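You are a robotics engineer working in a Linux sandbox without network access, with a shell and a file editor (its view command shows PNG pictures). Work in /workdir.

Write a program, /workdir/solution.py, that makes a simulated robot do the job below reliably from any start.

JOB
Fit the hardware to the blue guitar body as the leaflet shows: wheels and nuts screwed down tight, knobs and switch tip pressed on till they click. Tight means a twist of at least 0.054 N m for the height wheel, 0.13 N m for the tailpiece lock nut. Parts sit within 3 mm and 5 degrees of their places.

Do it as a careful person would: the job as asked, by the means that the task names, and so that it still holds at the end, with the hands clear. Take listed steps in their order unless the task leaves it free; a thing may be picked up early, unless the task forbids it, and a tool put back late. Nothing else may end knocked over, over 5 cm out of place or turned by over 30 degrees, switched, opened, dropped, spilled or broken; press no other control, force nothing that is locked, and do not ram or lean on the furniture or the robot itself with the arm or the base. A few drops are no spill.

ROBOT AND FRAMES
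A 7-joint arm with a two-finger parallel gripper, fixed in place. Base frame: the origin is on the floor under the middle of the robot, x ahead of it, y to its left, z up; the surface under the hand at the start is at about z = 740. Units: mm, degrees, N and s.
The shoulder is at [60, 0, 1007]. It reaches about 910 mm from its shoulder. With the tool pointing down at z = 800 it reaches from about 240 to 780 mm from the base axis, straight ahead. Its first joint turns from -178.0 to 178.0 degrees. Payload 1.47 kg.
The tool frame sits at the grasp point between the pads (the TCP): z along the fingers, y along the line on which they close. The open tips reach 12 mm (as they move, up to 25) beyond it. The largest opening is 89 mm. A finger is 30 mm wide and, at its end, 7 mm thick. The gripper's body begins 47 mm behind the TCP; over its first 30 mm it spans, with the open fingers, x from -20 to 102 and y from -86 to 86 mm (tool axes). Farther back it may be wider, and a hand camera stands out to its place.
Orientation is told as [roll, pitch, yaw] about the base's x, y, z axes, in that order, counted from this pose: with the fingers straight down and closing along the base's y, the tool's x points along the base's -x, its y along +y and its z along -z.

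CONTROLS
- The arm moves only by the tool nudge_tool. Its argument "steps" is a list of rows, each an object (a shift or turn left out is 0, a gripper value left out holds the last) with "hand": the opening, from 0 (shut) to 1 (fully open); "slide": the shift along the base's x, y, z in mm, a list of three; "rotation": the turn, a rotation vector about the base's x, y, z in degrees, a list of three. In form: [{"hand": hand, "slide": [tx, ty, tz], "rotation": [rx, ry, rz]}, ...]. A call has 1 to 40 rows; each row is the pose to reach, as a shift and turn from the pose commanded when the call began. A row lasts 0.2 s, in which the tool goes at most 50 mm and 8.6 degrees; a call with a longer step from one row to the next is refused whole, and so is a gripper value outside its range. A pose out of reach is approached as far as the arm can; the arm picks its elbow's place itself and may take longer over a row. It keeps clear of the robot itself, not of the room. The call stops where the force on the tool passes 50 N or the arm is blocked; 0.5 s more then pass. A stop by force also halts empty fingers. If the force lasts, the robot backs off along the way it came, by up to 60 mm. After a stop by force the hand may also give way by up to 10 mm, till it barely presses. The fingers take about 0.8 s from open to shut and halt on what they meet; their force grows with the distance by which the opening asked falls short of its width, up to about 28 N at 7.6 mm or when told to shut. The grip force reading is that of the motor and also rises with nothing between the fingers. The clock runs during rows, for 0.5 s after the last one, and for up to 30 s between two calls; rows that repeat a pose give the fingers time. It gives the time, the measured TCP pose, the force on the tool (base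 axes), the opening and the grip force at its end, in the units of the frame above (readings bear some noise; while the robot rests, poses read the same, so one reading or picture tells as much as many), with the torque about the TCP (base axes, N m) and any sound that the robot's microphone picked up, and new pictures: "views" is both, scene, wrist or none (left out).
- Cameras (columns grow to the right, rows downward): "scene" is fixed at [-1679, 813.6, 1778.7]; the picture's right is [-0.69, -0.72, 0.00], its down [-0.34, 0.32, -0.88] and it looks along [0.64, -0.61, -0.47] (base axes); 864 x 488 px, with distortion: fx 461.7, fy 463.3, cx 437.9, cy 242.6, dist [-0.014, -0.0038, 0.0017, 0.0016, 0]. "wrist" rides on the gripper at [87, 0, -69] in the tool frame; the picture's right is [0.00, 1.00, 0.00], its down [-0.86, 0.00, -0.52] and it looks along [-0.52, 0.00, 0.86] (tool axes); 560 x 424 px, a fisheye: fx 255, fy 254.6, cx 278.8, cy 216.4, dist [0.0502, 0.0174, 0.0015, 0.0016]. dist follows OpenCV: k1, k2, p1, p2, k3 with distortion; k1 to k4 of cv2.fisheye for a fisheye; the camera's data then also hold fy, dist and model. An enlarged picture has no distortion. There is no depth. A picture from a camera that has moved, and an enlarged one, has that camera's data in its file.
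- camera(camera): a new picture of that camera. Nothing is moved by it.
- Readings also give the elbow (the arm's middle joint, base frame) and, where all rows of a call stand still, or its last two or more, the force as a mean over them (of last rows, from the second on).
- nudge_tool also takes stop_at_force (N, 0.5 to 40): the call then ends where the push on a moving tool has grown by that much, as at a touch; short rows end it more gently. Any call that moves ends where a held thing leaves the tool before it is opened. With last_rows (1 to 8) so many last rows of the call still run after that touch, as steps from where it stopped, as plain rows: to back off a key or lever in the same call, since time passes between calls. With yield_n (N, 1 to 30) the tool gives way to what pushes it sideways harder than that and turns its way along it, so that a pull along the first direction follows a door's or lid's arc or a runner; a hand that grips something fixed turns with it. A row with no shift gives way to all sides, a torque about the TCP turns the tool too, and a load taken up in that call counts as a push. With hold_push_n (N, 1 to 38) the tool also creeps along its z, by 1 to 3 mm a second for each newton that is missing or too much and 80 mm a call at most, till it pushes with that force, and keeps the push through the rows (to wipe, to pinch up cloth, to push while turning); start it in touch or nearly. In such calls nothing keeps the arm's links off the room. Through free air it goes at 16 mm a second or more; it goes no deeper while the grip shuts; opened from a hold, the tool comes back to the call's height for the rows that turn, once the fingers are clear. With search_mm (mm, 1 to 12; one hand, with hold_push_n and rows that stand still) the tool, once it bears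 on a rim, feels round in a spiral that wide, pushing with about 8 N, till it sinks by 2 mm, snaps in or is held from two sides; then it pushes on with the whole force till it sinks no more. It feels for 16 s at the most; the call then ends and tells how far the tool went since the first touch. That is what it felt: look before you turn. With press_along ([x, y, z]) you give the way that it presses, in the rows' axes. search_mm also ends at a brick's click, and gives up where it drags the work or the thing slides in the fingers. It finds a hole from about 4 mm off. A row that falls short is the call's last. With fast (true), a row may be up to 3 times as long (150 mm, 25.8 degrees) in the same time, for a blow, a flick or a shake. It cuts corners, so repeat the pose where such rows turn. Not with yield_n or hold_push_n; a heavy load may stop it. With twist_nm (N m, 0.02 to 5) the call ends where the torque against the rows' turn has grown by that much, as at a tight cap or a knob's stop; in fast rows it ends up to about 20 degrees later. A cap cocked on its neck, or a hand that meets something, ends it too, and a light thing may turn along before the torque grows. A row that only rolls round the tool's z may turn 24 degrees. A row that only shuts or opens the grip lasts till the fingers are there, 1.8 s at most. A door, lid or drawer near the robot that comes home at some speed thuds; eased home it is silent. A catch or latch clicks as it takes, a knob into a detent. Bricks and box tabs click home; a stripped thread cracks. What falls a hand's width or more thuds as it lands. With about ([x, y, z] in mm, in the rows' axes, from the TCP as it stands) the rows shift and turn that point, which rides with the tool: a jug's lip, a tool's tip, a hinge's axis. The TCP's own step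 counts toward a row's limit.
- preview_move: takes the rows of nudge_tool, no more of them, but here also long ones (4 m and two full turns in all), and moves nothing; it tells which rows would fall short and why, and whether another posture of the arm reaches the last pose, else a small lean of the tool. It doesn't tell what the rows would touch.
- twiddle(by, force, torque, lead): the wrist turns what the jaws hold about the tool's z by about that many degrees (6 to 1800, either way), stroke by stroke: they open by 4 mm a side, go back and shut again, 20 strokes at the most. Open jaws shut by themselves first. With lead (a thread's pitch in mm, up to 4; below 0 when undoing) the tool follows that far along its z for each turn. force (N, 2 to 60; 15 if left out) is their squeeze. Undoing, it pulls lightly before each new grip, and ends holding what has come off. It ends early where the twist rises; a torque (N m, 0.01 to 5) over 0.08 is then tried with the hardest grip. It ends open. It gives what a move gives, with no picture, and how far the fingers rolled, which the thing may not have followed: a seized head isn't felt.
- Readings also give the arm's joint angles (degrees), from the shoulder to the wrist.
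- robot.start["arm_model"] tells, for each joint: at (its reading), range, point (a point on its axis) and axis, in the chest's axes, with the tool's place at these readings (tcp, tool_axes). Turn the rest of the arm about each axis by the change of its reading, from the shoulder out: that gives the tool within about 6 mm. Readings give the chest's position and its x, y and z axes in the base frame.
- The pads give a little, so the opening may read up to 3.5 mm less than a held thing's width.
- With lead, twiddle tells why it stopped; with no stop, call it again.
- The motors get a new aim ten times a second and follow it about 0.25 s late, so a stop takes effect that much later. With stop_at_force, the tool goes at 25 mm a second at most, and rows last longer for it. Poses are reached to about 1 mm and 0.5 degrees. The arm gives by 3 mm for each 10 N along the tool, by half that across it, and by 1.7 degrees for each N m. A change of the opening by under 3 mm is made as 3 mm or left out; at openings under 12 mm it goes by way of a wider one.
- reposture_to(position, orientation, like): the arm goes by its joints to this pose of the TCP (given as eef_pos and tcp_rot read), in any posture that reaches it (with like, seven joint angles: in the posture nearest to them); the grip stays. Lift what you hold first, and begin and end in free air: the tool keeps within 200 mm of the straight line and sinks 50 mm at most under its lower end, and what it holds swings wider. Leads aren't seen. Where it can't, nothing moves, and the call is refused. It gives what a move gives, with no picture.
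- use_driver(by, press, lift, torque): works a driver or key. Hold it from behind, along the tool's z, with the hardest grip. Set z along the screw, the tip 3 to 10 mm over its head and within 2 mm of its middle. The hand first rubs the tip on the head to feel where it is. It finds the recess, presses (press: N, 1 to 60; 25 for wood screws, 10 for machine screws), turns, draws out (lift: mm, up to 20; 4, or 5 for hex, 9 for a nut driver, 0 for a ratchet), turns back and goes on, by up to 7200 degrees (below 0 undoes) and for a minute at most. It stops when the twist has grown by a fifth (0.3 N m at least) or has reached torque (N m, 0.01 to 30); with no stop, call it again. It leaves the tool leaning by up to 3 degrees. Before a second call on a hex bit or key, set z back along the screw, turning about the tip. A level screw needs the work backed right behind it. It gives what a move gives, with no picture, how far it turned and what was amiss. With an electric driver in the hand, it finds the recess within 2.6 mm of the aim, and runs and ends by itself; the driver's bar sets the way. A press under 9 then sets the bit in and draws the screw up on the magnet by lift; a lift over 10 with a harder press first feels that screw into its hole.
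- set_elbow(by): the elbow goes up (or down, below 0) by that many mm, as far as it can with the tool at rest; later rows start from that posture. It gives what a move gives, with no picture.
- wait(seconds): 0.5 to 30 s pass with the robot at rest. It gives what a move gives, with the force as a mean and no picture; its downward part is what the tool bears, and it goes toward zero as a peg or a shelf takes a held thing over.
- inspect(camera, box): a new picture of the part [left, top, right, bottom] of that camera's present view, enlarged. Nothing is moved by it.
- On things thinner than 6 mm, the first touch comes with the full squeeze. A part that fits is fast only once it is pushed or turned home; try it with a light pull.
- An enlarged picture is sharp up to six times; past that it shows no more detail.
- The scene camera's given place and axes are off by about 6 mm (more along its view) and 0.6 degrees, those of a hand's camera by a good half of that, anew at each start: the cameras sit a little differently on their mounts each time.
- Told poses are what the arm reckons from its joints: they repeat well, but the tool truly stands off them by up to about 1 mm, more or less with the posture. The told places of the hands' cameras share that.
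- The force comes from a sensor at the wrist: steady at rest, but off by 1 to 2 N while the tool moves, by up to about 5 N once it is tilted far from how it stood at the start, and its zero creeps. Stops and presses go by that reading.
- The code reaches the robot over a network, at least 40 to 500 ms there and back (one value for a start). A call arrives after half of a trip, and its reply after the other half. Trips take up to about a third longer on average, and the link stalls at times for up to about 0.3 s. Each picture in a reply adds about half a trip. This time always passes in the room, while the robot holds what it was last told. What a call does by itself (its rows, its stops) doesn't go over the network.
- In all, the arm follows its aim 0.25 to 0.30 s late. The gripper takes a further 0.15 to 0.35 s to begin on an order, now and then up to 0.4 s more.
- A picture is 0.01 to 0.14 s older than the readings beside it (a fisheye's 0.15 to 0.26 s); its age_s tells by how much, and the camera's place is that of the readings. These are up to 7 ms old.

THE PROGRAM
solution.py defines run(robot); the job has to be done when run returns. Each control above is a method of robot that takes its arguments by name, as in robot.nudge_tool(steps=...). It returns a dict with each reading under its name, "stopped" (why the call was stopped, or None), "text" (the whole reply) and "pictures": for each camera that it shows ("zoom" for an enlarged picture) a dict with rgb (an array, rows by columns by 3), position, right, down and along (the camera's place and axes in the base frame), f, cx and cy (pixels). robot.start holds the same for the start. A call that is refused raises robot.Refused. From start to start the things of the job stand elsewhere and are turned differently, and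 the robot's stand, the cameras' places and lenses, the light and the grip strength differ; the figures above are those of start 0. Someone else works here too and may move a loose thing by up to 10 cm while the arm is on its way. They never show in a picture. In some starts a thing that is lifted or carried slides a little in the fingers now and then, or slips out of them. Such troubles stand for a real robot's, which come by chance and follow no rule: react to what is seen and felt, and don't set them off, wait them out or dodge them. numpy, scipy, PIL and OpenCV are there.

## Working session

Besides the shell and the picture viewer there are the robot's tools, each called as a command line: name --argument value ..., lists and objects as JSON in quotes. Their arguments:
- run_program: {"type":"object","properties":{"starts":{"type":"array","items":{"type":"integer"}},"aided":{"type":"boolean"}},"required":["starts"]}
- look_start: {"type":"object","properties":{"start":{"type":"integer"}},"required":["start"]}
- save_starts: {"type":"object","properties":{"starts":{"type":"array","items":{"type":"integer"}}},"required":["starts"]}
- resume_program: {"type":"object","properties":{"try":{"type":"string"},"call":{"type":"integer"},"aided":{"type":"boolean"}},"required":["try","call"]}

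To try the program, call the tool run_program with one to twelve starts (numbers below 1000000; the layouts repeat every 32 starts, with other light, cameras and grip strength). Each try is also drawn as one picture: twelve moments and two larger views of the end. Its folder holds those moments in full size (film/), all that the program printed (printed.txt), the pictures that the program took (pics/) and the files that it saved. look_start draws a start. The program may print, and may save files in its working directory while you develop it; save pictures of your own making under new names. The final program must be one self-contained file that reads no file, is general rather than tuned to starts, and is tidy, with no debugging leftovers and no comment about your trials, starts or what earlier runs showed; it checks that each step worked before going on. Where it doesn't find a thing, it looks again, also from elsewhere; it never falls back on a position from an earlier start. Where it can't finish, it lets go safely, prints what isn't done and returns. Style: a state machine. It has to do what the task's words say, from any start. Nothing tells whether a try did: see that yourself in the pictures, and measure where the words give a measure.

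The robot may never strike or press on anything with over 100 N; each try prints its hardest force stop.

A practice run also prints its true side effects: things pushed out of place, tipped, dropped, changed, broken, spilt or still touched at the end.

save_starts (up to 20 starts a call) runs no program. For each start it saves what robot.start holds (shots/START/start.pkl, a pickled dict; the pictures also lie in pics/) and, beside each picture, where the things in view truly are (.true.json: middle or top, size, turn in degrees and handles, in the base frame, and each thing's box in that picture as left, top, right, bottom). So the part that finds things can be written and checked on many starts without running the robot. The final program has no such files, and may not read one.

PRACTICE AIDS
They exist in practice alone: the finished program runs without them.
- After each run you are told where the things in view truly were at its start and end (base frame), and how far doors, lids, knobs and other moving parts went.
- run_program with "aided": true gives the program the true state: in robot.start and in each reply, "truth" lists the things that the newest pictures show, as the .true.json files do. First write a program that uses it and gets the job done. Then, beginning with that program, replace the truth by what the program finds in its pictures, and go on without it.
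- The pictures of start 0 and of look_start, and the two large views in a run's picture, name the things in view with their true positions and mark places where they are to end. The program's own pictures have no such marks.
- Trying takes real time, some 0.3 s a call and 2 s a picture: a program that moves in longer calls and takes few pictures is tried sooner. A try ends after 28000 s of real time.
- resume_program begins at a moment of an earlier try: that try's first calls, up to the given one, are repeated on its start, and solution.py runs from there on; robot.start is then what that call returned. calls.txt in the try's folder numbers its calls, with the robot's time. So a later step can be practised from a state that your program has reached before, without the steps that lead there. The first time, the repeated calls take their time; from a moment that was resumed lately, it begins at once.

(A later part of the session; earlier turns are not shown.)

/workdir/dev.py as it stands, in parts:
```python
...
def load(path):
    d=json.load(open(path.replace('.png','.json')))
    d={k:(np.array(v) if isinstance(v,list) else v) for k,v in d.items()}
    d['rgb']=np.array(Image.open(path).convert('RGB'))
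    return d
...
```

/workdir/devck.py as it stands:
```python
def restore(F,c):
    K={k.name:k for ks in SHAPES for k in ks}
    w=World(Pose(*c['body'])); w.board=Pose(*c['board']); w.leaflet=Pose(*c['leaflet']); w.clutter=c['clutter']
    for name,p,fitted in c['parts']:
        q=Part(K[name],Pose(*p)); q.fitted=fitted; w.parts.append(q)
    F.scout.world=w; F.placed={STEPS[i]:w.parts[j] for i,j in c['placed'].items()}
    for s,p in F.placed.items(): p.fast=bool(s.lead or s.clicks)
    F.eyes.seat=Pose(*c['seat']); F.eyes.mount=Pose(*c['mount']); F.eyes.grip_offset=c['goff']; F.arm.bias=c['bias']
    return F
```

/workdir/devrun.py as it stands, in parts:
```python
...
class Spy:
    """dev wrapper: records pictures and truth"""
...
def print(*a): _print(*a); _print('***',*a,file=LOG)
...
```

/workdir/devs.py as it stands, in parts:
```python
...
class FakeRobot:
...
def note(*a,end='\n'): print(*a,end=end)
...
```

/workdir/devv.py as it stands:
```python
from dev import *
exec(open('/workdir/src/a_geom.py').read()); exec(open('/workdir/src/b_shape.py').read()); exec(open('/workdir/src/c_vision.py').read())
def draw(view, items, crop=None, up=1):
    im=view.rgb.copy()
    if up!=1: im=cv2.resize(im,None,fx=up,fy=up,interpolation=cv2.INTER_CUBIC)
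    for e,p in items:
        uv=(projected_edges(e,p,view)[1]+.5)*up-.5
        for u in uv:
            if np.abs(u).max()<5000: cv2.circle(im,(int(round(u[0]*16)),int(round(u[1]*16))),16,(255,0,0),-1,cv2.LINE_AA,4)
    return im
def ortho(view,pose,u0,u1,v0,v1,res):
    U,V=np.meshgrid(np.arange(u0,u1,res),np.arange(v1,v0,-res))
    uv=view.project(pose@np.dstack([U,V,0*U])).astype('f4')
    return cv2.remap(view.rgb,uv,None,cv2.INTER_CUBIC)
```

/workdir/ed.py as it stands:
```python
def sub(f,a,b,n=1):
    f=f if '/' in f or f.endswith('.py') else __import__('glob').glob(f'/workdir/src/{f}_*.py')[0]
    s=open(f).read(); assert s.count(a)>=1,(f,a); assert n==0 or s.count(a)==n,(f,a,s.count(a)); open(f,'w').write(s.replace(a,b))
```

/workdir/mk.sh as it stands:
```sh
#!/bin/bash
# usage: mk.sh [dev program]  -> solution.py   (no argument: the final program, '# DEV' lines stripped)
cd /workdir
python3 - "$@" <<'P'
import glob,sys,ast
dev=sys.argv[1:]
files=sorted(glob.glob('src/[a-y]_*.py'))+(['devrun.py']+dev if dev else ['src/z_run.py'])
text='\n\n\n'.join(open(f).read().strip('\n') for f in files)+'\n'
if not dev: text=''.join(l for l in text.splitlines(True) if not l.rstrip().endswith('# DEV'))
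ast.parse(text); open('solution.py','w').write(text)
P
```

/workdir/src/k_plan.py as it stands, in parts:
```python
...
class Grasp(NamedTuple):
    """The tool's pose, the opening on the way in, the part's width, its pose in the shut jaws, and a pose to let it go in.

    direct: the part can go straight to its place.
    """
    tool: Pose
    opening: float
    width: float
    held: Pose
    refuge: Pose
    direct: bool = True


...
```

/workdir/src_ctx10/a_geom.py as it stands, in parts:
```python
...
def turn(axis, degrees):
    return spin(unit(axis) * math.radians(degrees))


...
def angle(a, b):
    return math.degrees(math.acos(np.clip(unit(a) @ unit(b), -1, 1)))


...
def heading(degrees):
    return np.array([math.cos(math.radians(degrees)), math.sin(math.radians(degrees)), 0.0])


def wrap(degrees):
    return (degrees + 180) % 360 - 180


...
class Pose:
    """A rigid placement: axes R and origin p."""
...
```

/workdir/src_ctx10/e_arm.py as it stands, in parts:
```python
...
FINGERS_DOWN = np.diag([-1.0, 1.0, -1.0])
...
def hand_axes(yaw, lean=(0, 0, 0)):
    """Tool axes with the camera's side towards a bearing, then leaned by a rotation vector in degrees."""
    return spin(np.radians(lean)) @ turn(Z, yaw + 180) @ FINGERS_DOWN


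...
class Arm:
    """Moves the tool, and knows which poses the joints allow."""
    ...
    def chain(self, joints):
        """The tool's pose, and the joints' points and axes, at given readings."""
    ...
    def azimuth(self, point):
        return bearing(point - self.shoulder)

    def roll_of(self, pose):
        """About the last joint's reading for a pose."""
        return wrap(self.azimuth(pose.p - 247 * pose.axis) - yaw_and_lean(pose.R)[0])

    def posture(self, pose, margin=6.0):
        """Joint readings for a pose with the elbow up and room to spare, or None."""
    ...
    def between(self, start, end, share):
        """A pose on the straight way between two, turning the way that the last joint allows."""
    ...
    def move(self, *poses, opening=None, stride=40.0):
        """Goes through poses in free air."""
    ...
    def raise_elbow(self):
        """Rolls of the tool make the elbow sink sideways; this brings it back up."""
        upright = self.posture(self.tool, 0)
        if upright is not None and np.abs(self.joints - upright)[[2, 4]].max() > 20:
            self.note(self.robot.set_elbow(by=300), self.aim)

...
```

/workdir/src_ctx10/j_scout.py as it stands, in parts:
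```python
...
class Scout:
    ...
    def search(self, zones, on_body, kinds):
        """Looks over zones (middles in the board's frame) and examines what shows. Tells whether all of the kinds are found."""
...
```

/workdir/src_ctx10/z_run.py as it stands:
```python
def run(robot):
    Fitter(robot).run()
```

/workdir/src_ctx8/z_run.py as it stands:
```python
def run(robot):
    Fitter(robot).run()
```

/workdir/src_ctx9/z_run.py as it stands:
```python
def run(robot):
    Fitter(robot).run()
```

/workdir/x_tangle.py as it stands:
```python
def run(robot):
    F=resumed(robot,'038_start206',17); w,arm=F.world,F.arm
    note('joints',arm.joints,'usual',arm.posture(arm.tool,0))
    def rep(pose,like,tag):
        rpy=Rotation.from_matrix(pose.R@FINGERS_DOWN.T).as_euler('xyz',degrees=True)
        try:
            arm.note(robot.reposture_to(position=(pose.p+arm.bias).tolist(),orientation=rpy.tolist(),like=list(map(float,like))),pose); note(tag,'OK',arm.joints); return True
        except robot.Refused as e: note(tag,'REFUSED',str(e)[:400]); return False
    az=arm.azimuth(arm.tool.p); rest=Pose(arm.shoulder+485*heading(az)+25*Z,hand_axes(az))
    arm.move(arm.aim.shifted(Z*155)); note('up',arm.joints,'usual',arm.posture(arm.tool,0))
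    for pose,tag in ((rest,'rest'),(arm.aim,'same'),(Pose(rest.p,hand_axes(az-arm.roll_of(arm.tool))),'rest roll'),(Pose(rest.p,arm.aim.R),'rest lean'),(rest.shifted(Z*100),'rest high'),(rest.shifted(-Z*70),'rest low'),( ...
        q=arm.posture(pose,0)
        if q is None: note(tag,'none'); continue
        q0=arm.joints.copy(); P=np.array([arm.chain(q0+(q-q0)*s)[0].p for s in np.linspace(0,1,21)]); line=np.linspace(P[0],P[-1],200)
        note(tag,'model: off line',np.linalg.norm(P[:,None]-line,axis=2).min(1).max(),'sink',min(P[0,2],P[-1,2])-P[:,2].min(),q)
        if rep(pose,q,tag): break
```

```bash
cd /workdir && cat src/j_scout.py; cat devs.py
```

```text
ZONE_HALF = 125.0
NEAR_ZONES = [(180, -105), (390, -105), (390, 105), (180, 105), (-190, 105), (-400, 105), (-400, -105), (-190, -105)]
FAR_ZONES = [(0, -105), (0, 105), (580, -105), (580, 105), (-590, 105), (-590, -105)]


class Scout:
    """Finds out where everything is."""

    def __init__(self, robot, arm, eyes):
        self.robot, self.arm, self.eyes = robot, arm, eyes
        self.world = None

    def look(self, eye, points, relief=None):
        """A view of some points from eye, or None if the camera cannot get there."""
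        relief = relief or self.world.relief()
        tool = self.eyes.stance(relief, eye, points, self.arm.opening)
        if tool is None:
            return None
        try:
            travel(self.arm, relief, tool)
        except Trouble:
            self.arm.untangle()
            return None
        return self.eyes.shoot(points)

    def find_body(self):
        arm, eyes = self.arm, self.eyes
        picture = self.robot.start["pictures"]["wrist"]
        for azimuth in (0, 50, -50, 100, -100, None):
            camera = arm.tool @ eyes.seat
            body, match = rough_body(picture["rgb"], lambda points: eyes.fisheye(camera.local(points)))
            if match > 0.4:
                break
            if azimuth is None:
                raise Trouble("the guitar body is not in sight")
            arm.move(Pose([*arm.tool.p[:2], ROUGH_BENCH + 350], arm.tool.R))
            arm.move(Pose(heading(azimuth) * 400 + Z * (ROUGH_BENCH + 350), hand_axes(azimuth)))
            picture = self.robot.camera(camera="wrist")["pictures"]["wrist"]
        arm.move(Pose([*arm.tool.p[:2], max(arm.tool.p[2], ROUGH_BENCH + 330)], arm.tool.R), opening=FULL_OPENING)
        self.world = World(body)
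        view = self.look(body @ (0, 30, 360), patch(body, (-230, 250), (-170, 170)))
        if view is None:
            raise Trouble("the guitar body is out of reach")
        body, match = rough_body(view.rgb, view.project)
        body = fit_pose(OUTLINE_EDGES, body, [view], (10, 10, 6, 6, 3, 3), (20, 20, 1, 0.05, 0.05, 5), behind())
        self.world = World(body)
        self.world.leaflet = self.find_leaflet()

    def true_camera(self):
        """Feels the height of the body, then fits the camera's mount to views of the body from all round."""
        arm, eyes, world = self.arm, self.eyes, self.world
        relief, spot = world.relief(), world.body @ (-35, -55, 0)
        above = Pose(spot + Z * (tip_reach(20) + 12), hand_axes(arm.azimuth(spot)))
        travel(arm, relief, above, opening=20)
        fingers = eyes.shoot(arm.tool @ ball(Z * 12, 24))
        if not arm.feel(-Z * 24, 2.0, 0.6):
            raise Trouble("the body's top was not felt")
        body = Pose([*world.body.p[:2], arm.tool.p[2] - tip_reach(arm.opening)], world.body.R)
        arm.move(above)
        views, tools = [], []
        stations = [((-50, 25), (-125, 65), (-45, 95)), ((100, -40), (45, 165), (-140, 50))]
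        for (at, *ranges), way in zip(stations, (1, -1)):
            for roll, height in ((-150, 110), (-90, 70), (-30, 110), (30, 70), (90, 110), (150, 70))[::way]:
                spot = body @ (*at, height)
                travel(arm, relief, Pose(spot, hand_axes(arm.azimuth(spot) - roll)), opening=FULL_OPENING)
                tools.append(arm.tool)
                views.append(eyes.shoot(patch(body, *ranges, 10)))
        seats = [tool.inverse() @ view.told for tool, view in zip(tools, views)]
        eyes.seat = Pose(np.mean([seat.p for seat in seats], 0), Rotation.from_matrix([seat.R for seat in seats]).mean().as_matrix())
        arm.bias = np.mean([tool.p - (view.told @ eyes.seat.inverse()).p for tool, view in zip(tools, views)], 0)
        arm.aim = arm.aim.shifted(-arm.bias)
        body, eyes.mount = calibrate(body, views)
        match = agreement(EXACT_EDGES, body, views, behind())[0]
        if match < 0.45:
            raise Trouble("the body's fittings are not where its outline puts them")
        fingers.camera, fingers.tool = fingers.told @ eyes.mount, fingers.told @ eyes.seat.inverse()
        seen = fit_pose(finger_edges(fingers.opening), fingers.tool, [fingers], (1.5, 1, 0.5, 0.5), (1, 1, 0.01, 0.01, 0.01, 0.01))
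        eyes.grip_offset = fingers.tool.local(seen.p) * Y
        self.world = World(body)
        self.world.leaflet = world.leaflet
        self.world.leaflet = self.find_leaflet()

    def find_leaflet(self):
        world = self.world
        for u in (90, 0, 180):
            view = self.look(world.body @ (u, 80, 360), patch(world.board, (u - 290, u + 290), (170, 280), -BOARD_HEIGHT))
            leaflet = view and leaflet_edge(world, view)
            if leaflet:
                return leaflet
        return world.board @ Pose((90, BOARD_HALF[1] + 25, -BOARD_HEIGHT))

    def follow_body(self):
        """Looks at the body again, as it may have been moved."""
        world = self.world
        view = self.look(world.body @ (0, 20, 330), patch(world.body, (-300, 300), (-220, 220)))
        if view is None:
            raise Trouble("the guitar body is out of reach")
        rough, share = rough_body(view.rgb, view.project)
        moved = share > 0.4 and plan_distance(rough @ (200, 0, 0), world.body @ (200, 0, 0)) + plan_distance(rough.p, world.body.p) > 20
        body = Pose([*rough.p[:2], world.body.p[2]], rough.R) if moved else world.body
        slack = (20, 20, 0.01, 0.01, 0.01, 5)
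        world.move_body(fit_pose(OUTLINE_EDGES, body, [view], (12, 12, 8, 6, 4, 3, 2), slack, behind()))
        views = [self.look(world.body @ (u, v, 220), patch(world.body, (u - 70, u + 70), (v - 70, v + 70))) for u, v in ((-60, 25), (105, -45))]
        hidden = behind(world.relief(pins=False))
        world.move_body(fit_pose(EXACT_EDGES, world.body, [v for v in views if v], (3, 3, 2, 2, 1, 1, 0.6), slack, hidden))

    def views_round(self, centre, radius, without=()):
        """Close views of a place from three sides, steeper where something is in the way."""
        relief, views = self.world.relief(), []
        others, first = self.world.relief(without, pins=False), yaw_and_lean(self.arm.tool.R)[0]
        rim = np.array([centre + heading(a) * 8 for a in range(0, 360, 45)])
        rim[:, 2] = max(centre[2], others.at(centre))
        for side in (0, 120, 240):
            for aside, up in ((75, 185), (50, 195), (25, 200), (0, 215), (-40, 240)):
                eye = centre + heading(first + side) * aside + Z * up
                view = (aside <= 0 or others.hides(rim, eye).mean() < 0.4) and self.look(eye, ball(centre, radius), relief)
                if view:
                    views.append(view)
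                    break
        return views

    def examine(self, spot, size):
        """The part at a spot where something of about a size (radius) lies, or None."""
        small = size < SMALL
        views = self.views_round(spot + Z * (3 if small else 7), 32 if small else 75)
        shapes = [kinds for kinds in SHAPES if (kinds[0].radius < SMALL or not small)]
        part = recognise(self.world, views, spot, 12 if small else 32, shapes) if len(views) > 1 else None
        if part and not small and part.kind.radius < SMALL:
            return self.examine(part.centre - Z * 3, part.kind.radius)
        return part

    def look_at_stands(self, kind):
        """Looks whether parts of a kind are on their stands."""
        for part in self.world.parts_on_stands():
            if part.kind is kind and self.world.missing([kind]):
                self.world.add(part)
                self.locate(part)

    def locate(self, part):
        """Looks closely at a part that is thought to lie at its pose. Gives it as it is seen, or None."""
        world, kind = self.world, part.kind
        views = self.views_round(part.centre, kind.radius + 20, [part])
        world.parts.remove(part)
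        if len(views) < 2:
            return None
        hidden = behind(world.relief(pins=False))
        pose = refine(kind, part.pose, views, hidden)
        if match(kind, pose, views, hidden)[0] > 0.6 and angle(pose.axis, Z) < 5 and has_tint(kind, pose, views):
            found = settle(world, kind, pose, views, hidden)
        else:
            found = recognise(world, views, part.centre, 20, [[kind]])
        if found:
            world.add(found)
        return found

    def search(self, zones, on_body, kinds):
        """Looks over zones (middles in the board's frame) and examines what shows. Tells whether all of the kinds are found."""
        world, marks, views = self.world, [np.zeros((0, 3))], []
        for u, v in zones:
            points = patch(world.board, (u - ZONE_HALF, u + ZONE_HALF), (max(v - ZONE_HALF, BENCH_FRONT - 20), v + ZONE_HALF))
            for nearer in (1, 0.8, 0.6):
                view = self.look(world.board @ (u * nearer, v * nearer, 300), points)
                if view:
                    views.append(((u, v), view))
                    break
        hidden = behind(world.relief())
        world.board = fit_pose(BOARD_EDGES, world.board, [view for _, view in views], (3, 2, 1), (1, 1, 0.01, 0.001, 0.001, 0.1), hidden)
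        marks = np.vstack(marks + [unexplained(world, view, middle, ZONE_HALF, on_body) for middle, view in views])
        world.clutter = marks
        views.clear()
        for _ in range(30):
            cluster = likeliest_cluster(marks)
            if cluster is None or not world.missing(kinds):
                break
            spot, size = cluster
            radii = [kind.radius for kind in world.missing(kinds)]
            part = self.examine(spot, max(size, min(radii)))
            if not part and 12 < size and max(size, min(radii)) < SMALL < max(radii):
                part = self.examine(spot, SMALL)
            if part:
                world.add(part)
                outline = cv2.convexHull((part.pose @ part.kind.hull)[:, :2].astype(np.float32))
                marks = marks[[cv2.pointPolygonTest(outline, (x, y), True) < -0.6 * part.kind.height - 4 for x, y, _ in marks]]
                world.clutter = marks
            else:
                marks = marks[plan_distance(marks, spot) > size + 1]
        return not world.missing(kinds)


# dev: load all sources
from dev import *
import glob as _g, time, re
for _f in sorted(_g.glob('/workdir/src/[a-y]_*.py')): exec(compile(open(_f).read(),_f,'exec'))
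exec(open('/workdir/devv.py').read().split('\n',2)[2])
exec([l for l in open('/workdir/devrun.py') if l.startswith('KINDS')][0])
np.set_printoptions(precision=2,suppress=True,linewidth=200)
LAY=json.load(open('/workdir/layouts.json'))
class FakeRobot:
    def __init__(s,n): s.start=pickle.load(open(f'/workdir/shots/{n}/start.pkl','rb'))
def tool_of(s): return Pose(s['eef'],Rotation.from_euler('xyz',s['rpy'],degrees=True).as_matrix()@FINGERS_DOWN)
SEAT=Pose([86.6,0,-68.6],np.array([[0,1,0],[-.8563,0,-.5165],[-.5165,0,.8563]]).T)
def V(s,mount=None): return View(s,SEAT,mount or Pose(),s['width'])
exec(open('/workdir/devck.py').read())
def note(*a,end='\n'): print(*a,end=end)
def offline(run,placed):
    C=pickle.load(open(f'/workdir/runs/{run}/ckpt.pkl','rb')); c=[c for c in C.values() if c['state']=='NEXT_STEP' and len(c['placed'])==placed][-1]
    F=restore(Fitter(FakeRobot(int(run.split('start')[1])%32)),c); F.step=STEPS[placed]; F.part=F.loose(F.step.kind)[0]
    return F
def replay(run,which=0):
    """Fitter at checkpoint number `which`, and a function call numbers -> views"""
    C=pickle.load(open(f'/workdir/runs/{run}/ckpt.pkl','rb')); F=restore(Fitter(FakeRobot(int(run.split('start')[1])%32)),list(C.values())[which]); d=data(run)
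    F.world.board=Pose(*list(C.values())[-1]['board'])
    if not F.world.parts: F.world.parts=[Part(kind,F.world.board@Pose((*at,STAND_HEIGHT))) for at,kind,_ in STANDS if kind]
    return F,lambda lo,hi=None:[View(s,F.eyes.seat,F.eyes.mount,s['width']) for s in d['shots'] if lo<=s['call']<=(hi or lo) and s['cam']=='zoom']
```

```bash
cd /workdir && cat > t_flip.py <<'E'
from devs import *
import glob
for f in sorted(glob.glob('runs/030_*/trace.txt')+glob.glob('runs/038_*/trace.txt')):
    run=f.split('/')[1]; n=int(run.split('start')[1])
    arm=Arm(FakeRobot(n%32))
    rows=[]
    for l in open(f):
        m=re.search(r'-> (\[.*?\]) (\[.*?\]) F .* j (\[.*?\])',l)
        if m: rows.append((l.split()[0],' '.join(l.split()[2:6]),*[eval(g) for g in m.groups()]))
    was=False; shown=0
    for i,(c,tag,p,r,j) in enumerate(rows):
        bad=abs(j[0])>75
        if bad and not was and shown<3:
            shown+=1
            print(run)
            for k in range(max(i-2,0),min(i+3,len(rows))):
                c,tag,p,r,j=rows[k]; t=Pose(p,Rotation.from_euler('xyz',r,degrees=True).as_matrix()@FINGERS_DOWN)
                q=arm.posture(t,0)
                print('   ',c,tag[:38].ljust(38),p,'lean %.0f'%angle(t.axis,-Z),j,None if q is None else q.round().astype(int))
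        was=bad
E
export OMP_NUM_THREADS=1 OPENBLAS_NUM_THREADS=1; ./py t_flip.py 2>&1 | cut -c1-200 | head -120
```

```text
030_start165
    945 CHECK switch ring nudge_tool           [181.2, 457.8, 914.6] lean 0 [6.8, -0.6, 18.2] [ 75   4   0 122   0  54  18]
    947 CHECK switch ring nudge_tool           [230.7, 412.0, 914.8] lean 0 [3.5, 0.3, 52.4] [ 67  -1   0 127   0  54  52]
    949 PICK switch tip nudge_tool             [474.7, -1.8, 812.5] lean 55 [-117.8, 7.2, -120.6] [ -23   26    0  120   47   76 -150]
    950 PICK switch tip set_elbow              [474.3, -1.8, 812.8] lean 55 [-174.7, 45.0, -148.9] [ -23   26    0  120   47   76 -150]
    952 PICK switch tip nudge_tool             [474.4, -2.0, 780.7] lean 55 [-148.3, 32.8, -142.4] [ -23   30    0  119   48   73 -153]
038_start198
    802 LOCATE switch tip nudge_tool           [514.9, -4.8, 875.5] lean 0 [19.3, -1.9, -51.2] [ -1   4   0 128   0  48 -53]
    804 LOCATE switch tip nudge_tool           [573.4, -75.3, 875.2] lean 0 [13.3, -4.5, -31.8] [ -8  15   0 114   0  51 -35]
    806 PICK switch tip nudge_tool             [629.2, 30.1, 812.9] lean 55 [77.0, 79.4, -148.8] [  -6   24    0  124  107   38 -142]
    807 PICK switch tip set_elbow              [629.1, 30.3, 812.9] lean 55 [76.6, 69.7, -139.1] [  -6   24    0  124  107   38 -142]
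    809 LOCATE switch tip nudge_tool           [653.7, 9.1, 875.1] lean 0 [9.2, -5.3, -57.2] [  1  29   0  94   0  58 -60]
038_start201
    600 CHECK amber knob nudge_tool            [275.5, 60.8, 922.7] lean 0 [8.6, 7.0, -2.6] [ 16 -52   0 164   0  68   4]
    602 CHECK amber knob nudge_tool            [276.1, -30.6, 923.0] lean 0 [1.4, 1.1, 4.5] [ -8 -54   0 165   0  69   6]
    604 PICK amber knob nudge_tool             [679.4, -208.6, 800.4] lean 60 [-110.8, 21.1, -91.0] [ -23   35    1  109  132   30 -151]
    605 PICK amber knob set_elbow              [679.1, -208.5, 800.5] lean 60 [-174.4, -45.5, 11.4] [ -23   35    1  110  133   31 -152]
    607 PICK amber knob nudge_tool             [678.7, -208.9, 771.1] lean 60 [-153.0, -35.9, -13.6] [ -24   39    1  108  135   33 -155]
038_start204
    705 CHECK switch ring set_elbow            [423.0, 120.5, 913.8] lean 0 [20.1, 5.6, 13.9] [ 18 -13   0 140   0  53  19]
    707 CHECK switch ring nudge_tool           [399.3, 61.7, 914.4] lean 0 [19.8, 8.9, 47.7] [ 10 -21   0 147   0  54  55]
    709 PICK switch tip nudge_tool             [364.0, -430.0, 812.1] lean 55 [-110.8, -0.7, -84.2] [ -69   21    0  129   92   47 -142]
    710 PICK switch tip set_elbow              [364.5, -429.7, 812.5] lean 55 [-141.7, 83.7, -141.9] [ -69   21    0  129   92   47 -142]
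    712 PICK switch tip nudge_tool             [363.7, -429.5, 781.2] lean 55 [-141.7, 85.3, -147.2] [ -69   26    0  127   95   47 -147]
038_start206
    747 CHECK switch ring nudge_tool           [475.4, 122.8, 913.9] lean 0 [19.8, 1.6, 16.9] [ 16  -4   0 130   0  53  18]
    749 CHECK switch ring nudge_tool           [447.0, 64.0, 914.0] lean 0 [17.6, 4.1, 50.9] [  9 -11   0 138   0  53  54]
    751 PICK switch tip nudge_tool             [319.4, -436.0, 812.4] lean 55 [-125.6, -31.4, -39.9] [ -68   15    0  138  119   37 -151]
    752 PICK switch tip set_elbow              [319.4, -435.4, 812.3] lean 55 [-153.7, -57.1, -4.8] [ -68   15    0  138  119   37 -151]
    754 PICK switch tip nudge_tool             [319.5, -435.8, 781.5] lean 55 [-153.4, -52.2, -13.3] [ -69   20    0  136  123   39 -156]
```

```bash
cd /workdir && cat > t_flip2.py <<'E'
from devs import *
cases=[('030_start165',947,949),('038_start198',804,806),('038_start201',602,604),('038_start204',707,709),('038_start206',749,751)]
for run,a,b in cases:
    n=int(run.split('start')[1]); arm=Arm(FakeRobot(n%32)); P={}
    for l in open(f'runs/{run}/trace.txt'):
        m=re.search(r'-> (\[.*?\]) (\[.*?\]) F .* j (\[.*?\])',l)
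        if m: p,r,j=[eval(g) for g in m.groups()]; P[int(l.split()[0])]=Pose(p,Rotation.from_euler('xyz',r,degrees=True).as_matrix()@FINGERS_DOWN)
        if int(l.split()[0]) in range(a+1,b+1): print(l[:170].strip())
    s,e=P[a],P[b]; arm.aim=s; arm.joints=arm.posture(s,0)
    print(run,'roll_of',arm.roll_of(s),arm.roll_of(e))
    q=arm.joints.copy()
    for sh in np.linspace(0,1,9):
        pose=arm.between(s,e,sh); u=arm.posture(pose,-500)
        print('   ',None if u is None else u.round().astype(int))
E
export OMP_NUM_THREADS=1 OPENBLAS_NUM_THREADS=1; ./py t_flip2.py 2>&1 | cut -c1-200
```

```text
949 2776.7 PICK switch tip nudge_tool (25, 0.2137232845894263, [243.9, -413.7, -101.9], [49.5, -33.5, 75.9]) -> [474.7, -1.8, 812.5] [0.1, 54.9, -82.5] F [-2.2, -0.1, 1.0
030_start165 roll_of 52.5851779285191 -122.10294033864622
    [ 67  -1   0 127   0  54  52]
    [ 59  -9   0 140   6  44  30]
    [ 49 -15   0 150  17  38   1]
    [ 38 -18   0 155  31  37 -32]
    [ 24 -15   0 155  43  41 -66]
    [  9  -8   0 151  49  48 -95]
    [  -4    2    0  144   50   57 -118]
    [ -15   13    0  133   49   66 -136]
    [ -23   26    0  120   47   76 -150]
806 2426.5 PICK switch tip nudge_tool (13, 0.2137232845894263, [55.6, 105.5, -62.4], [30.3, -46.0, 12.6]) -> [629.2, 30.1, 812.9] [-0.1, 55.2, -140.0] F [0.4, 0.8, 0.3] w
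038_start198 roll_of -34.94151586352797 -53.717065085544675
    [ -8  15   0 114   0  51 -35]
    [ -8  14   0 118   7  44 -42]
    [ -8  14   0 122  17  37 -51]
    [ -7  14   0 124  30  31 -64]
    [ -6  15   0 126  47  27 -79]
    [ -5  17   0 126  65  26 -97]
    [  -5   19    0  125   82   28 -114]
    [  -5   21    0  125   96   32 -130]
    [  -6   24    0  124  107   38 -142]
604 1848.9 PICK amber knob nudge_tool (18, 0.3824521934758155, [402.7, -178.7, -123.1], [-5.3, -59.9, 15.4]) -> [679.4, -208.6, 800.4] [0.2, 59.8, -176.5] F [-0.2, -0.4,
038_start201 roll_of 5.557881820446767 -31.907709774163322
    [ -8 -54   0 165   0  69   6]
    [-13 -45   0 166   2  52  -3]
    [-15 -33   0 165   8  35 -12]
    [-15 -20   0 162  22  19 -27]
    None
    None
    [ -17   16    0  128  117   16 -128]
    [ -21   25    1  119  127   23 -142]
    [ -23   35    1  109  132   30 -151]
709 2017.0 PICK switch tip nudge_tool (23, 0.2137232845894263, [-35.2, -491.5, -101.7], [-23.8, -50.7, 36.2]) -> [364.0, -430.0, 812.1] [0.0, 55.1, 174.5] F [-3.4, -0.2,
038_start204 roll_of 55.11713943913281 -70.48961034609422
    [ 10 -21   0 147   0  54  55]
    [  0 -27   0 156  -1  44  41]
    [-11 -30   0 163   2  33  22]
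    [-21 -27   0 166  15  22  -4]
    [-28 -20  -1 164  46  14 -46]
    [-38 -10  -1 156  77  18 -90]
    [ -50    0    0  148   89   28 -116]
    [ -61   10    0  139   92   38 -132]
    [ -69   21    0  129   92   47 -142]
751 2284.2 PICK switch tip nudge_tool (23, 0.2137232845894263, [-128.1, -499.3, -101.5], [-32.6, -44.5, 15.5]) -> [319.4, -436.0, 812.4] [0.2, 55.1, 152.4] F [-0.5, 1.9,
038_start206 roll_of 54.29161056144807 -49.07613283333109
    [  9 -11   0 138   0  53  54]
    [  2 -18   0 149  -5  44  48]
    [ -8 -23   0 158  -9  33  39]
    [-20 -25   0 165  -9  19  26]
    None
    None
    [ -43   -3   -2  149  121   13 -131]
    [ -57    5   -1  145  121   26 -143]
    [ -68   15    0  138  119   37 -151]
```

```bash
cd /workdir && cp -r src src_ctx11a && cat > e1.py <<'E'
from ed import sub
sub('e','''    def way(self, poses, stride=40.0):''','''    def route(self, goal):
        """Poses close together from the tool to a goal. If the hand has to lean much, each joint turns evenly.

        On a straight way the wrist could come to stand straight, and the arm would then twist itself.
        """
        ends = [self.posture(pose, 0) for pose in (self.aim, goal)] if angle(self.aim.axis, goal.axis) > 20 else [None]
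        if any(joints is None for joints in ends):
            count = int(np.linalg.norm(goal.p - self.aim.p) / 12 + abs(self.roll_of(goal) - self.roll_of(self.aim)) / 8) + 2
            return [self.between(self.aim, goal, i / count) for i in range(count + 1)]
        count = int(np.linalg.norm(goal.p - self.aim.p) / 12 + np.abs(ends[1] - ends[0]).max() / 6) + 2
        return [self.aim, *(self.chain(joints)[0] for joints in np.linspace(*ends, count + 1)[1:-1]), goal]

    def way(self, poses, stride=40.0):''')
sub('g','''    count = int(np.linalg.norm(goal.p - arm.tool.p) / 12 + abs(arm.roll_of(goal) - arm.roll_of(arm.tool)) / 8) + 2
    way = [arm.between(arm.aim, goal, i / count) for i in range(count + 1)]
''','''    way = arm.route(goal)
''')
E
./py e1.py
cat > x_flip.py <<'E'
def run(robot):
    robot=Spy(robot); arm=Arm(robot); rng=np.random.default_rng(5)
    side=-np.sign(arm.azimuth(arm.tool.p)) if False else 1
    def rep(pose,like):
        rpy=Rotation.from_matrix(pose.R@FINGERS_DOWN.T).as_euler('xyz',degrees=True)
        try: arm.note(robot.reposture_to(position=(pose.p+arm.bias).tolist(),orientation=rpy.tolist(),like=list(map(float,like))),pose); return True
        except robot.Refused as e: return False
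    def tangled():
        u=arm.posture(arm.tool,0); return abs(arm.joints[2])>90 or arm.joints[5]<0
    def fix():
        arm.move(Pose([*arm.tool.p[:2],max(arm.tool.p[2],1000)],arm.tool.R))
        for it in range(4):
            q=arm.joints.copy()
            if not tangled(): return True
            u=arm.posture(arm.tool,0)
            if u is not None and rep(arm.tool,u): note('    direct',q,'->',arm.joints); continue
            if q[5]<0:
                l=q.copy(); l[4]=wrap(q[4]+180); l[5]=-q[5]; l[6]=wrap(q[6]+180); note('    wrist',q,rep(arm.tool,l),arm.joints); q=arm.joints.copy()
            if abs(q[2])>90:
                l=q.copy(); l[0]=wrap(q[0]+180); l[1]=-q[1]; l[2]=wrap(q[2]+180); note('    shoulder',q,rep(arm.tool,l),arm.joints)
            if tangled():
                q=arm.joints.copy(); u=np.array([wrap(q[0]+q[2]),0,0,105,0,75,0.])
                for s in (0.25,0.5,0.75,1):
                    l=q+(u-q)*s; note('    part',s,rep(arm.chain(l)[0],l),arm.joints)
        return not tangled()
    UP=110
    arm.move(Pose(arm.shoulder+400*heading(arm.azimuth(arm.tool.p))+Z*60,arm.tool.R))
    n=0
    while n<45:
        a0=rng.uniform(-15,15); s=Pose(np.r_[(arm.shoulder+rng.uniform(230,480)*heading(a0))[:2],914+UP],hand_axes(a0-rng.uniform(-100,100)))
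        a1=rng.choice([-1,1])*rng.uniform(25,70); d=a1+rng.uniform(-70,70)
        e=Pose(np.r_[(arm.shoulder+rng.uniform(450,700)*heading(a1))[:2],812+UP],turn(np.cross(heading(d),Z),55)@hand_axes(d+rng.choice([0,180])))
        qs,qe=arm.posture(s,12),arm.posture(e,15)
        if qs is None or qe is None or abs(arm.roll_of(e))>160: continue
        n+=1; note(n,qs.round(),qe.round())
        for method in ('joint','straight')[:1+(n>25)]:
            try:
                arm.move(Pose([*arm.tool.p[:2],max(arm.tool.p[2],s.p[2])],arm.tool.R))
                if not rep(s,qs): note('  start refused'); arm.move(s)
                for goal in (e,s):
                    way=arm.route(goal) if method=='joint' else [arm.between(arm.aim,goal,i/30) for i in range(31)]
                    arm.move(*way[:-1:3],goal); j=arm.joints.copy()
                    if abs(j[2])<90: arm.raise_elbow()
                    note('  ',method,j.round(),arm.joints.round(),'zmin %.0f'%min(p.p[2] for p in way),'TANGLED' if tangled() else '')
                    if tangled(): break
            except Trouble as t: note('  trouble',t,arm.joints)
            if tangled() and not fix(): note('stuck'); return
E
./mk.sh x_flip.py; ./py - <<'E' 2>/dev/null || true
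E
cat > t_az.py <<'E'
from devs import *
for n in range(16):
    T=json.load(open(glob.glob(f'shots/{n}/pics/*scene*.true.json')[0])) if (glob:=__import__('glob')) else 0
    T=T if isinstance(T,list) else T.get('things',T)
    print(n,[(t['name'][:8],np.round(t['centre']).tolist()) for t in T if 'leaflet' in t['name'] or 'body' in t['name']])
E
./py t_az.py
```

```text
0 []
1 []
2 [('guitar b', [460.0, 367.0, 788.0]), ('body wor', [460.0, 368.0, 752.0])]
3 []
4 [('guitar b', [460.0, 296.0, 788.0])]
5 []
6 []
7 [('body wor', [390.0, 298.0, 752.0]), ('guitar b', [390.0, 296.0, 788.0])]
8 []
9 []
10 []
11 []
12 []
13 []
14 []
15 []
```

View /workdir/start0/pics/000_scene.png

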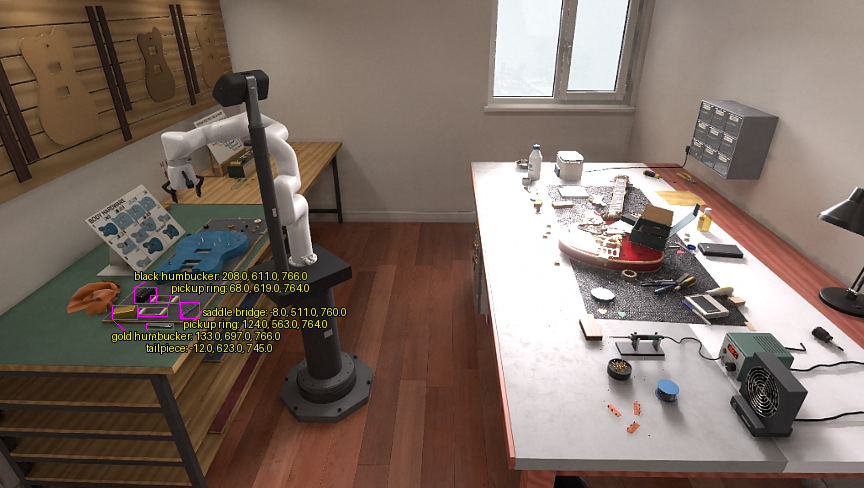

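```bash
cd /workdir && sed -i 's/UP=110/UP=80/; s/a0=rng.uniform(-15,15);/a0=rng.uniform(-15,10);/; s/a1=rng.choice(\[-1,1\])\*rng.uniform(25,70)/a1=-rng.uniform(15,75)/' x_flip.py && ./mk.sh x_flip.py
```

```text
(no output)
```

run_program --starts '[2]' --aided true

```text
start 2: the program ran to its end; ended at 1136 s after 321 calls; force stops 0; side effects: none; picture: runs/041_start2/film.png
truly, at the start (base frame, mm): gold humbucker middle [73.0, 639.0, 763.0], turned 51.0 degrees; pickup ring middle [174.0, 655.0, 764.0], turned -45.0 degrees; black humbucker middle [344.0, 611.0, 766.0], turned 134.0 degrees; pickup ring middle [231.0, 598.0, 764.0], turned -45.0 degrees; saddle bridge middle [45.0, 556.0, 760.0], turned 121.0 degrees; tailpiece middle [285.0, 759.0, 758.0], turned -179.0 degrees; switch ring middle [672.0, 15.0, 762.0], turned -45.0 degrees; height wheel middle [566.0, 86.0, 764.0], turned -45.0 degrees; height wheel middle [605.0, 47.0, 764.0], turned -45.0 degrees; amber speed knob middle [749.0, 353.0, 747.0], turned 112.0 degrees; amber speed knob middle [667.0, 435.0, 747.0], turned 169.0 degrees; black speed knob middle [705.0, 269.0, 760.0], turned -102.0 degrees; black speed knob middle [701.0, 187.0, 760.0], turned -155.0 degrees; guitar body middle [460.0, 367.0, 788.0], turned -45.0 degrees; body work board middle [460.0, 368.0, 752.0], turned -45.0 degrees
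truly, at the end (base frame, mm): gold humbucker middle [73.0, 639.0, 763.0], turned 51.0 degrees; pickup ring middle [174.0, 655.0, 764.0], turned -45.0 degrees; black humbucker middle [344.0, 611.0, 766.0], turned 134.0 degrees; pickup ring middle [231.0, 598.0, 764.0], turned -45.0 degrees; saddle bridge middle [45.0, 556.0, 760.0], turned 121.0 degrees; tailpiece middle [285.0, 759.0, 758.0], turned -179.0 degrees; switch ring middle [672.0, 15.0, 762.0], turned -45.0 degrees; amber speed knob middle [749.0, 353.0, 747.0], turned 112.0 degrees; amber speed knob middle [667.0, 435.0, 747.0], turned 169.0 degrees; black speed knob middle [705.0, 269.0, 760.0], turned -102.0 degrees; black speed knob middle [701.0, 187.0, 760.0], turned -155.0 degrees
```

```bash
cd /workdir && cut -c1-170 runs/041_start2/log.txt | sed 's/\. / /g; s/  */ /g' | awk '/^ [0-9]/{h=$0} {print}' | tail -135
```

```text
 joint [-19 -52 4 153 3 79 -65.] [-19 -52 4 153 3 79 -65.] zmin 892 
 17 [ -3 -26 -0 137 0 69 33.] [ -64 23 -1 112 -110 21 -55.]
 joint [ -40 26 -30 110 -108 11 -48.] [ -54 24 -13 111 -108 17 -52.] zmin 892 
 joint [-20 -26 14 137 7 69 27.] [-20 -26 14 137 7 69 27.] zmin 892 
 18 [ -0 -11 -0 125 0 67 0.] [ -62 -8 -1 151 112 30 -137.]
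 joint [ -18 -11 -44 150 113 23 -142.] [ -18 -11 -44 150 113 23 -142.] zmin 892 
 joint [ -1 -12 1 125 0 67 0.] [ -1 -12 1 125 0 67 0.] zmin 892 
 19 [-14 -43 0 148 0 74 -57.] [ -8 12 -0 127 -70 60 131.]
 joint [-43 15 37 126 -76 67 133.] [-43 15 37 126 -76 67 133.] zmin 892 
 joint [-16 -43 2 148 1 74 -58.] [-16 -43 2 148 1 74 -58.] zmin 892 
 20 [ 7 -31 -0 141 0 70 -27.] [-43 23 1 112 106 23 56.]
 joint [-21 25 -24 113 109 31 60.] [-21 25 -24 113 109 31 60.] zmin 892 
 joint [ 8 -32 -0 141 -0 70 -26.] [ 8 -32 -0 141 -0 70 -26.] zmin 892 
 21 [ 9 -30 -0 140 0 70 41.] [-49 5 -0 136 88 45 49.]
 joint [-14 7 -36 136 90 48 49.] [-14 7 -36 136 90 48 49.] zmin 892 
 joint [ 8 -30 0 140 0 69 41.] [ 8 -30 0 140 0 69 41.] zmin 892 
 22 [-14 -22 -0 134 0 68 -5.] [-48 27 -0 106 -66 63 125.]
 joint [-34 28 -17 106 -60 58 122.] [-34 28 -17 106 -60 58 122.] zmin 892 
 joint [-15 -22 1 134 0 68 -5.] [-15 -22 1 134 0 68 -5.] zmin 892 
 23 [ -9 -21 -0 133 0 67 34.] [-43 35 0 93 64 65 60.]
 joint [-34 36 -11 92 69 70 58.] [-34 36 -11 92 69 70 58.] zmin 892 
 joint [ -9 -20 -0 133 0 68 34.] [ -9 -20 -0 133 0 68 34.] zmin 892 
 24 [ -8 -26 -0 137 0 69 -48.] [ 2 15 -0 122 -66 63 -49.]
 joint [ -5 16 7 122 -68 64 -48.] [ -5 16 7 122 -68 64 -48.] zmin 892 
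 joint [ -6 -26 -1 137 -0 69 -48.] [ -6 -26 -1 137 -0 69 -48.] zmin 892 
 25 [ 7 -42 -0 148 0 74 38.] [-11 10 -0 130 -72 58 -49.]
 joint [ -2 10 -10 130 -71 56 -49.] [ -2 10 -10 130 -71 56 -49.] zmin 892 
 joint [ 7 -42 -0 148 -0 74 38.] [ 7 -42 -0 148 -0 74 38.] zmin 892 
 26 [-10 -12 0 125 0 67 -50.] [ -23 -5 1 147 -118 27 -42.]
 joint [ -20 -5 -2 147 -118 27 -42.] [ -20 -5 -2 147 -118 27 -42.] zmin 892 
 joint [ -8 -12 -2 125 -0 66 -49.] [ -8 -12 -2 125 -0 66 -49.] zmin 892 
 straight [ -24 -5 2 147 -118 27 -41.] [ -24 -5 2 147 -118 27 -41.] zmin 892 
 straight [-10 -12 0 125 0 67 -50.] [-10 -12 0 125 0 67 -50.] zmin 892 
 27 [ -6 -41 0 147 -0 74 -100.] [ -9 11 -0 129 -93 39 -52.]
 joint [-21 11 13 129 -95 41 -52.] [-21 11 13 129 -95 41 -52.] zmin 892 
 joint [ -6 -41 -0 147 -0 74 -100.] [ -6 -41 -0 147 -0 74 -100.] zmin 892 
 straight [-22 11 14 129 -94 41 -52.] [-22 11 14 129 -94 41 -52.] zmin 892 
 straight [ -7 -41 1 147 1 74 -101.] [ -7 -41 1 147 1 74 -101.] zmin 892 
 28 [ 0 0 -0 112 0 68 78.] [ -30 29 2 103 116 12 -126.]
 joint [ -24 28 -4 104 116 15 -124.] [ -24 28 -4 104 116 15 -124.] zmin 892 
 joint [ 1 0 -1 112 -0 68 78.] [ 1 0 -1 112 -0 68 78.] zmin 892 
 straight [-78 48 63 113 44 -22 -82.] [-71 40 45 118 2 -19 -35.] zmin 892 TANGLED
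 wrist [-78.7 27 52.8 116.3 3.4 -5.7 -29.5] True [ -61.9 33.1 32.7 81.1 -163.1 -20 138.6]
 part 0.25 True [ -54.5 25 25.4 87.1 -122.7 3.9 104 ]
 part 0.50 True [-43.8 16.5 14.2 93.1 -81.1 27.2 69.2]
 part 0.75 True [-37.9 8 8.6 99.4 -41.1 50.9 34.9]
 part 1 True [-39.4 -0.1 10.2 105 -0.1 74.9 0 ]
 29 [ 6 -29 -0 139 0 69 56.] [ -35 12 -0 126 127 18 -139.]
 joint [ 13 18 -51 128 124 29 -127.] [ -5 14 -31 127 124 24 -132.] zmin 892 
 joint [ -7 -29 12 139 6 70 51.] [ -7 -29 12 139 6 70 51.] zmin 892 
 straight [ 82 -34 -119 140 -4 -26 -34.] [ 82 -34 -119 140 -4 -26 -34.] zmin 892 TANGLED
 direct [ 55.3 -23.6 -91.2 138.6 -6 -9.9 -24.2] -> [ -24.2 -0.1 -8.2 127.2 93.8 12.7 -103.2]
 30 [ 7 -28 -0 138 0 69 -25.] [-19 14 -0 125 -72 58 130.]
 joint [-19 14 0 125 -72 58 130.] [-19 14 0 125 -72 58 130.] zmin 892 
 joint [ 8 -27 -1 138 -0 69 -25.] [ 8 -27 -1 138 -0 69 -25.] zmin 892 
 straight [-21 14 2 125 -72 59 130.] [-21 14 2 125 -72 59 130.] zmin 892 
 straight [ 6 -28 1 139 1 69 -26.] [ 6 -28 1 139 1 69 -26.] zmin 892 
 31 [ -9 -48 -0 151 0 77 8.] [-21 12 -0 128 -67 62 -48.]
 joint [-16 12 -5 128 -67 62 -48.] [-16 12 -5 128 -67 62 -48.] zmin 892 
 joint [ -9 -48 -0 151 -0 77 9.] [ -9 -48 -0 151 -0 77 9.] zmin 892 
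 straight [-14 12 -8 128 -66 61 -48.] [-14 12 -8 128 -66 61 -48.] zmin 892 
 straight [ -9 -48 -0 151 -0 77 9.] [ -9 -48 -0 151 -0 77 9.] zmin 892 
 32 [-15 -47 -0 151 0 77 86.] [ -49 12 -0 127 -101 33 129.]
 joint [ -50 12 1 128 -101 33 129.] [ -50 12 1 128 -101 33 129.] zmin 892 
 joint [-16 -47 1 151 1 77 85.] [-16 -47 1 151 1 77 85.] zmin 892 
 straight [ -48 12 -2 127 -101 32 129.] [ -48 12 -2 127 -101 32 129.] zmin 892 
 straight [-17 -48 2 151 2 77 84.] [-17 -48 2 151 2 77 84.] zmin 892 
 33 [ 7 -1 0 114 -0 67 -86.] [-35 12 -0 128 -88 43 128.]
 joint [ -9 13 -28 128 -85 38 127.] [ -9 13 -28 128 -85 38 127.] zmin 892 
 joint [ 6 -1 1 114 -0 67 -85.] [ 6 -1 1 114 -0 67 -85.] zmin 892 
 straight [-18 12 -17 128 -86 40 128.] [-18 12 -17 128 -86 40 128.] zmin 892 
 straight [ 7 -1 1 114 0 67 -86.] [ 7 -1 1 114 0 67 -86.] zmin 892 
 34 [ 4 -13 0 126 0 67 -62.] [ -37 8 1 130 -146 15 153.]
 joint [ -30 8 -6 130 -148 14 155.] [ -30 8 -6 130 -148 14 155.] zmin 892 
 joint [ 5 -13 -1 126 -0 67 -62.] [ 5 -13 -1 126 -0 67 -62.] zmin 892 
 straight [ -45 8 9 130 -145 15 151.] [ -45 8 9 130 -145 15 151.] zmin 892 
 straight [ 5 -13 -1 126 -0 67 -61.] [ 5 -13 -1 126 -0 67 -61.] zmin 892 
 35 [ 5 -32 -0 142 0 70 -12.] [ -18 29 -2 103 -110 15 -58.]
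 joint [ -12 30 -9 102 -110 13 -56.] [ -12 30 -9 102 -110 13 -56.] zmin 892 
 joint [ 5 -32 0 142 -0 70 -12.] [ 5 -32 0 142 -0 70 -12.] zmin 892 
 straight [ 0 32 -24 100 -109 6 -51.] [ -11 30 -11 102 -109 12 -56.] zmin 892 
 straight [ -5 -32 9 142 5 70 -16.] [ -5 -32 9 142 5 70 -16.] zmin 892 
 36 [ -2 -20 -0 133 0 67 21.] [ -61 6 -0 136 91 42 -130.]
 joint [ -18 8 -45 136 94 48 -130.] [ -18 8 -45 136 94 47 -130.] zmin 892 
 joint [ -4 -20 1 133 0 68 21.] [ -4 -20 1 133 0 68 21.] zmin 892 
 straight [ 37 -50 -97 144 7 1 -76.] [ 37 -50 -97 144 7 1 -76.] zmin 892 TANGLED
 37 [ 7 -23 -0 135 0 68 92.] [ -33 13 0 126 93 38 -127.]
 joint [ 2 16 -37 126 97 47 -126.] [ 2 16 -37 126 97 47 -126.] zmin 892 
 joint [ 8 -23 -1 135 -0 68 92.] [ 8 -23 -1 135 -0 68 92.] zmin 892 
 straight [ 75 -50 -102 135 12 -0 -77.] [ 75 -50 -102 135 12 -0 -77.] zmin 892 TANGLED
 38 [ -3 -5 0 118 -0 67 -74.] [ -38 7 0 134 -100 35 131.]
 joint [ -20 8 -18 134 -100 33 131.] [ -20 8 -18 134 -100 33 131.] zmin 892 
 joint [ -2 -5 -2 118 0 67 -74.] [ -2 -5 -2 118 0 67 -74.] zmin 892 
 straight [ -28 7 -10 134 -100 34 131.] [ -28 7 -10 134 -100 34 131.] zmin 892 
 straight [ -0 -5 -2 118 -0 67 -74.] [ -0 -5 -2 118 -0 67 -74.] zmin 892 
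 39 [ -5 -9 0 122 -0 67 -97.] [-91 30 0 101 68 60 58.]
 joint [-62 35 -35 100 82 74 55.] [-69 33 -27 101 79 70 55.] zmin 892 
 joint [-15 -9 10 122 1 67 -99.] [-15 -9 10 122 1 67 -99.] zmin 892 
 straight [-61 36 -37 100 83 75 55.] [-67 34 -30 100 80 72 55.] zmin 892 
 straight [-10 -9 5 122 1 67 -98.] [-10 -9 5 122 1 67 -98.] zmin 892 
 40 [-10 -15 0 128 0 67 -62.] [-16 8 -0 133 -68 62 -46.]
 joint [-16 8 -1 133 -68 61 -47.] [-16 8 -1 133 -68 61 -47.] zmin 892 
 joint [ -9 -15 -1 128 -0 67 -62.] [ -9 -15 -1 128 -0 67 -62.] zmin 892 
 straight [-16 8 -0 132 -68 62 -47.] [-16 8 -0 132 -68 62 -47.] zmin 892 
 straight [ -9 -15 -1 128 -0 67 -62.] [ -9 -15 -1 128 -0 67 -62.] zmin 892 
 41 [-10 -7 0 120 0 67 -51.] [-43 9 -0 130 -65 65 134.]
 joint [-25 10 -18 131 -63 62 133.] [-25 10 -18 131 -63 62 133.] zmin 892 
 joint [ -8 -7 -2 120 -0 67 -51.] [ -8 -7 -2 120 -0 67 -51.] zmin 892 
 straight [-29 9 -14 131 -64 63 134.] [-29 9 -14 131 -64 63 134.] zmin 892 
 straight [ -7 -7 -4 120 -1 67 -51.] [ -7 -7 -4 120 -1 67 -51.] zmin 892 
 42 [-13 -2 -0 115 0 67 63.] [ -34 11 0 128 73 57 -131.]
 joint [ -28 12 -7 128 73 59 -131.] [ -28 12 -7 128 73 59 -131.] zmin 892 
 joint [-11 -2 -2 115 -0 67 63.] [-11 -2 -2 115 -0 67 63.] zmin 892 
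 straight [ -21 12 -14 128 75 60 -132.] [ -21 12 -14 128 75 60 -132.] zmin 892 
 straight [-10 -2 -3 115 -0 67 64.] [-10 -2 -3 115 -0 67 64.] zmin 892 
 43 [ -0 -39 -0 146 0 73 95.] [ -36 15 0 120 144 12 -150.]
 joint [ 33 40 -74 128 130 38 -108.] [ -31 15 -5 120 143 13 -147.] zmin 892 
 joint [-21 -41 16 146 11 74 84.] [-21 -41 16 146 11 74 84.] zmin 892 
 straight [ 99 -27 -137 138 -2 -31 -21.] [ 99 -27 -137 138 -2 -31 -21.] zmin 892 TANGLED
 wrist [ 68.2 -13.2 -107.9 136.4 -13.3 -14.1 -4.8] True [ 85.3 -16 -119 108.4 167.6 -9.1 176.6]
 shoulder [ 85.3 -16 -119 108.4 167.6 -9.1 176.6] True [-94.3 16.2 60 107.9 171.2 -9.4 172.6]
 part 0.25 True [-78.2 12 43.9 107.2 128.1 11.8 129.8]
 part 0.50 True [-63.1 7.9 29 106.5 85.9 32.5 85.9]
 part 0.75 True [-60.2 4.5 26.4 105.7 41.8 53.6 43.7]
 part 1 True [-58.3 -0.1 23.9 105.1 0 74.8 0.2]
 44 [ -8 -12 -0 125 0 67 98.] [-37 33 -0 98 -71 55 -62.]
 joint [-28 33 -12 98 -65 51 -63.] [-28 33 -12 98 -65 51 -63.] zmin 892 
 joint [ -8 -12 -0 125 -0 67 99.] [ -8 -12 -0 125 -0 67 99.] zmin 892 
 straight [-25 34 -16 98 -63 50 -64.] [-25 34 -16 98 -63 50 -64.] zmin 892 
 straight [ -7 -12 -1 125 -0 67 99.] [ -7 -12 -1 125 -0 67 99.] zmin 892 
 45 [ -0 -41 0 147 0 74 -49.] [ -67 2 -2 138 143 17 -152.]
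 joint [ 12 8 -81 140 138 22 -140.] [ 12 8 -81 140 138 22 -140.] zmin 892 
 joint [ 1 -40 -1 147 -1 74 -48.] [ 1 -40 -1 147 -1 74 -48.] zmin 892 
 straight [-82 13 -1 152 -33 -41 10.] [-82 13 -1 152 -33 -41 10.] zmin 892 TANGLED
 wrist [-85.5 -4.4 -3.4 141.5 -74.9 -26.7 53 ] True [ -71.2 -11.9 7.3 138.6 104.4 7 -107.6]
```

```bash
cd /workdir && grep -c "joint" runs/041_start2/log.txt; grep -n "joint.*TANG\|trouble\|refused\|stuck" runs/041_start2/log.txt; grep -c "straight.*TANG" runs/041_start2/log.txt; grep joint runs/041_start2/log.txt | sed 's/\. / /g; s/  */ /g; s/\[ /[/g' | awk '{v=$4<0?-$4:$4; if(v>50)print}'
```

```text
90
6
 joint [-23 39 -52 109 -53 19 106.] [-55 28 -13 106 -79 37 117.] zmin 892 
 joint [13 18 -51 128 124 29 -127.] [-5 14 -31 127 124 24 -132.] zmin 892 
 joint [33 40 -74 128 130 38 -108.] [-31 15 -5 120 143 13 -147.] zmin 892 
 joint [12 8 -81 140 138 22 -140.] [12 8 -81 140 138 22 -140.] zmin 892 
```

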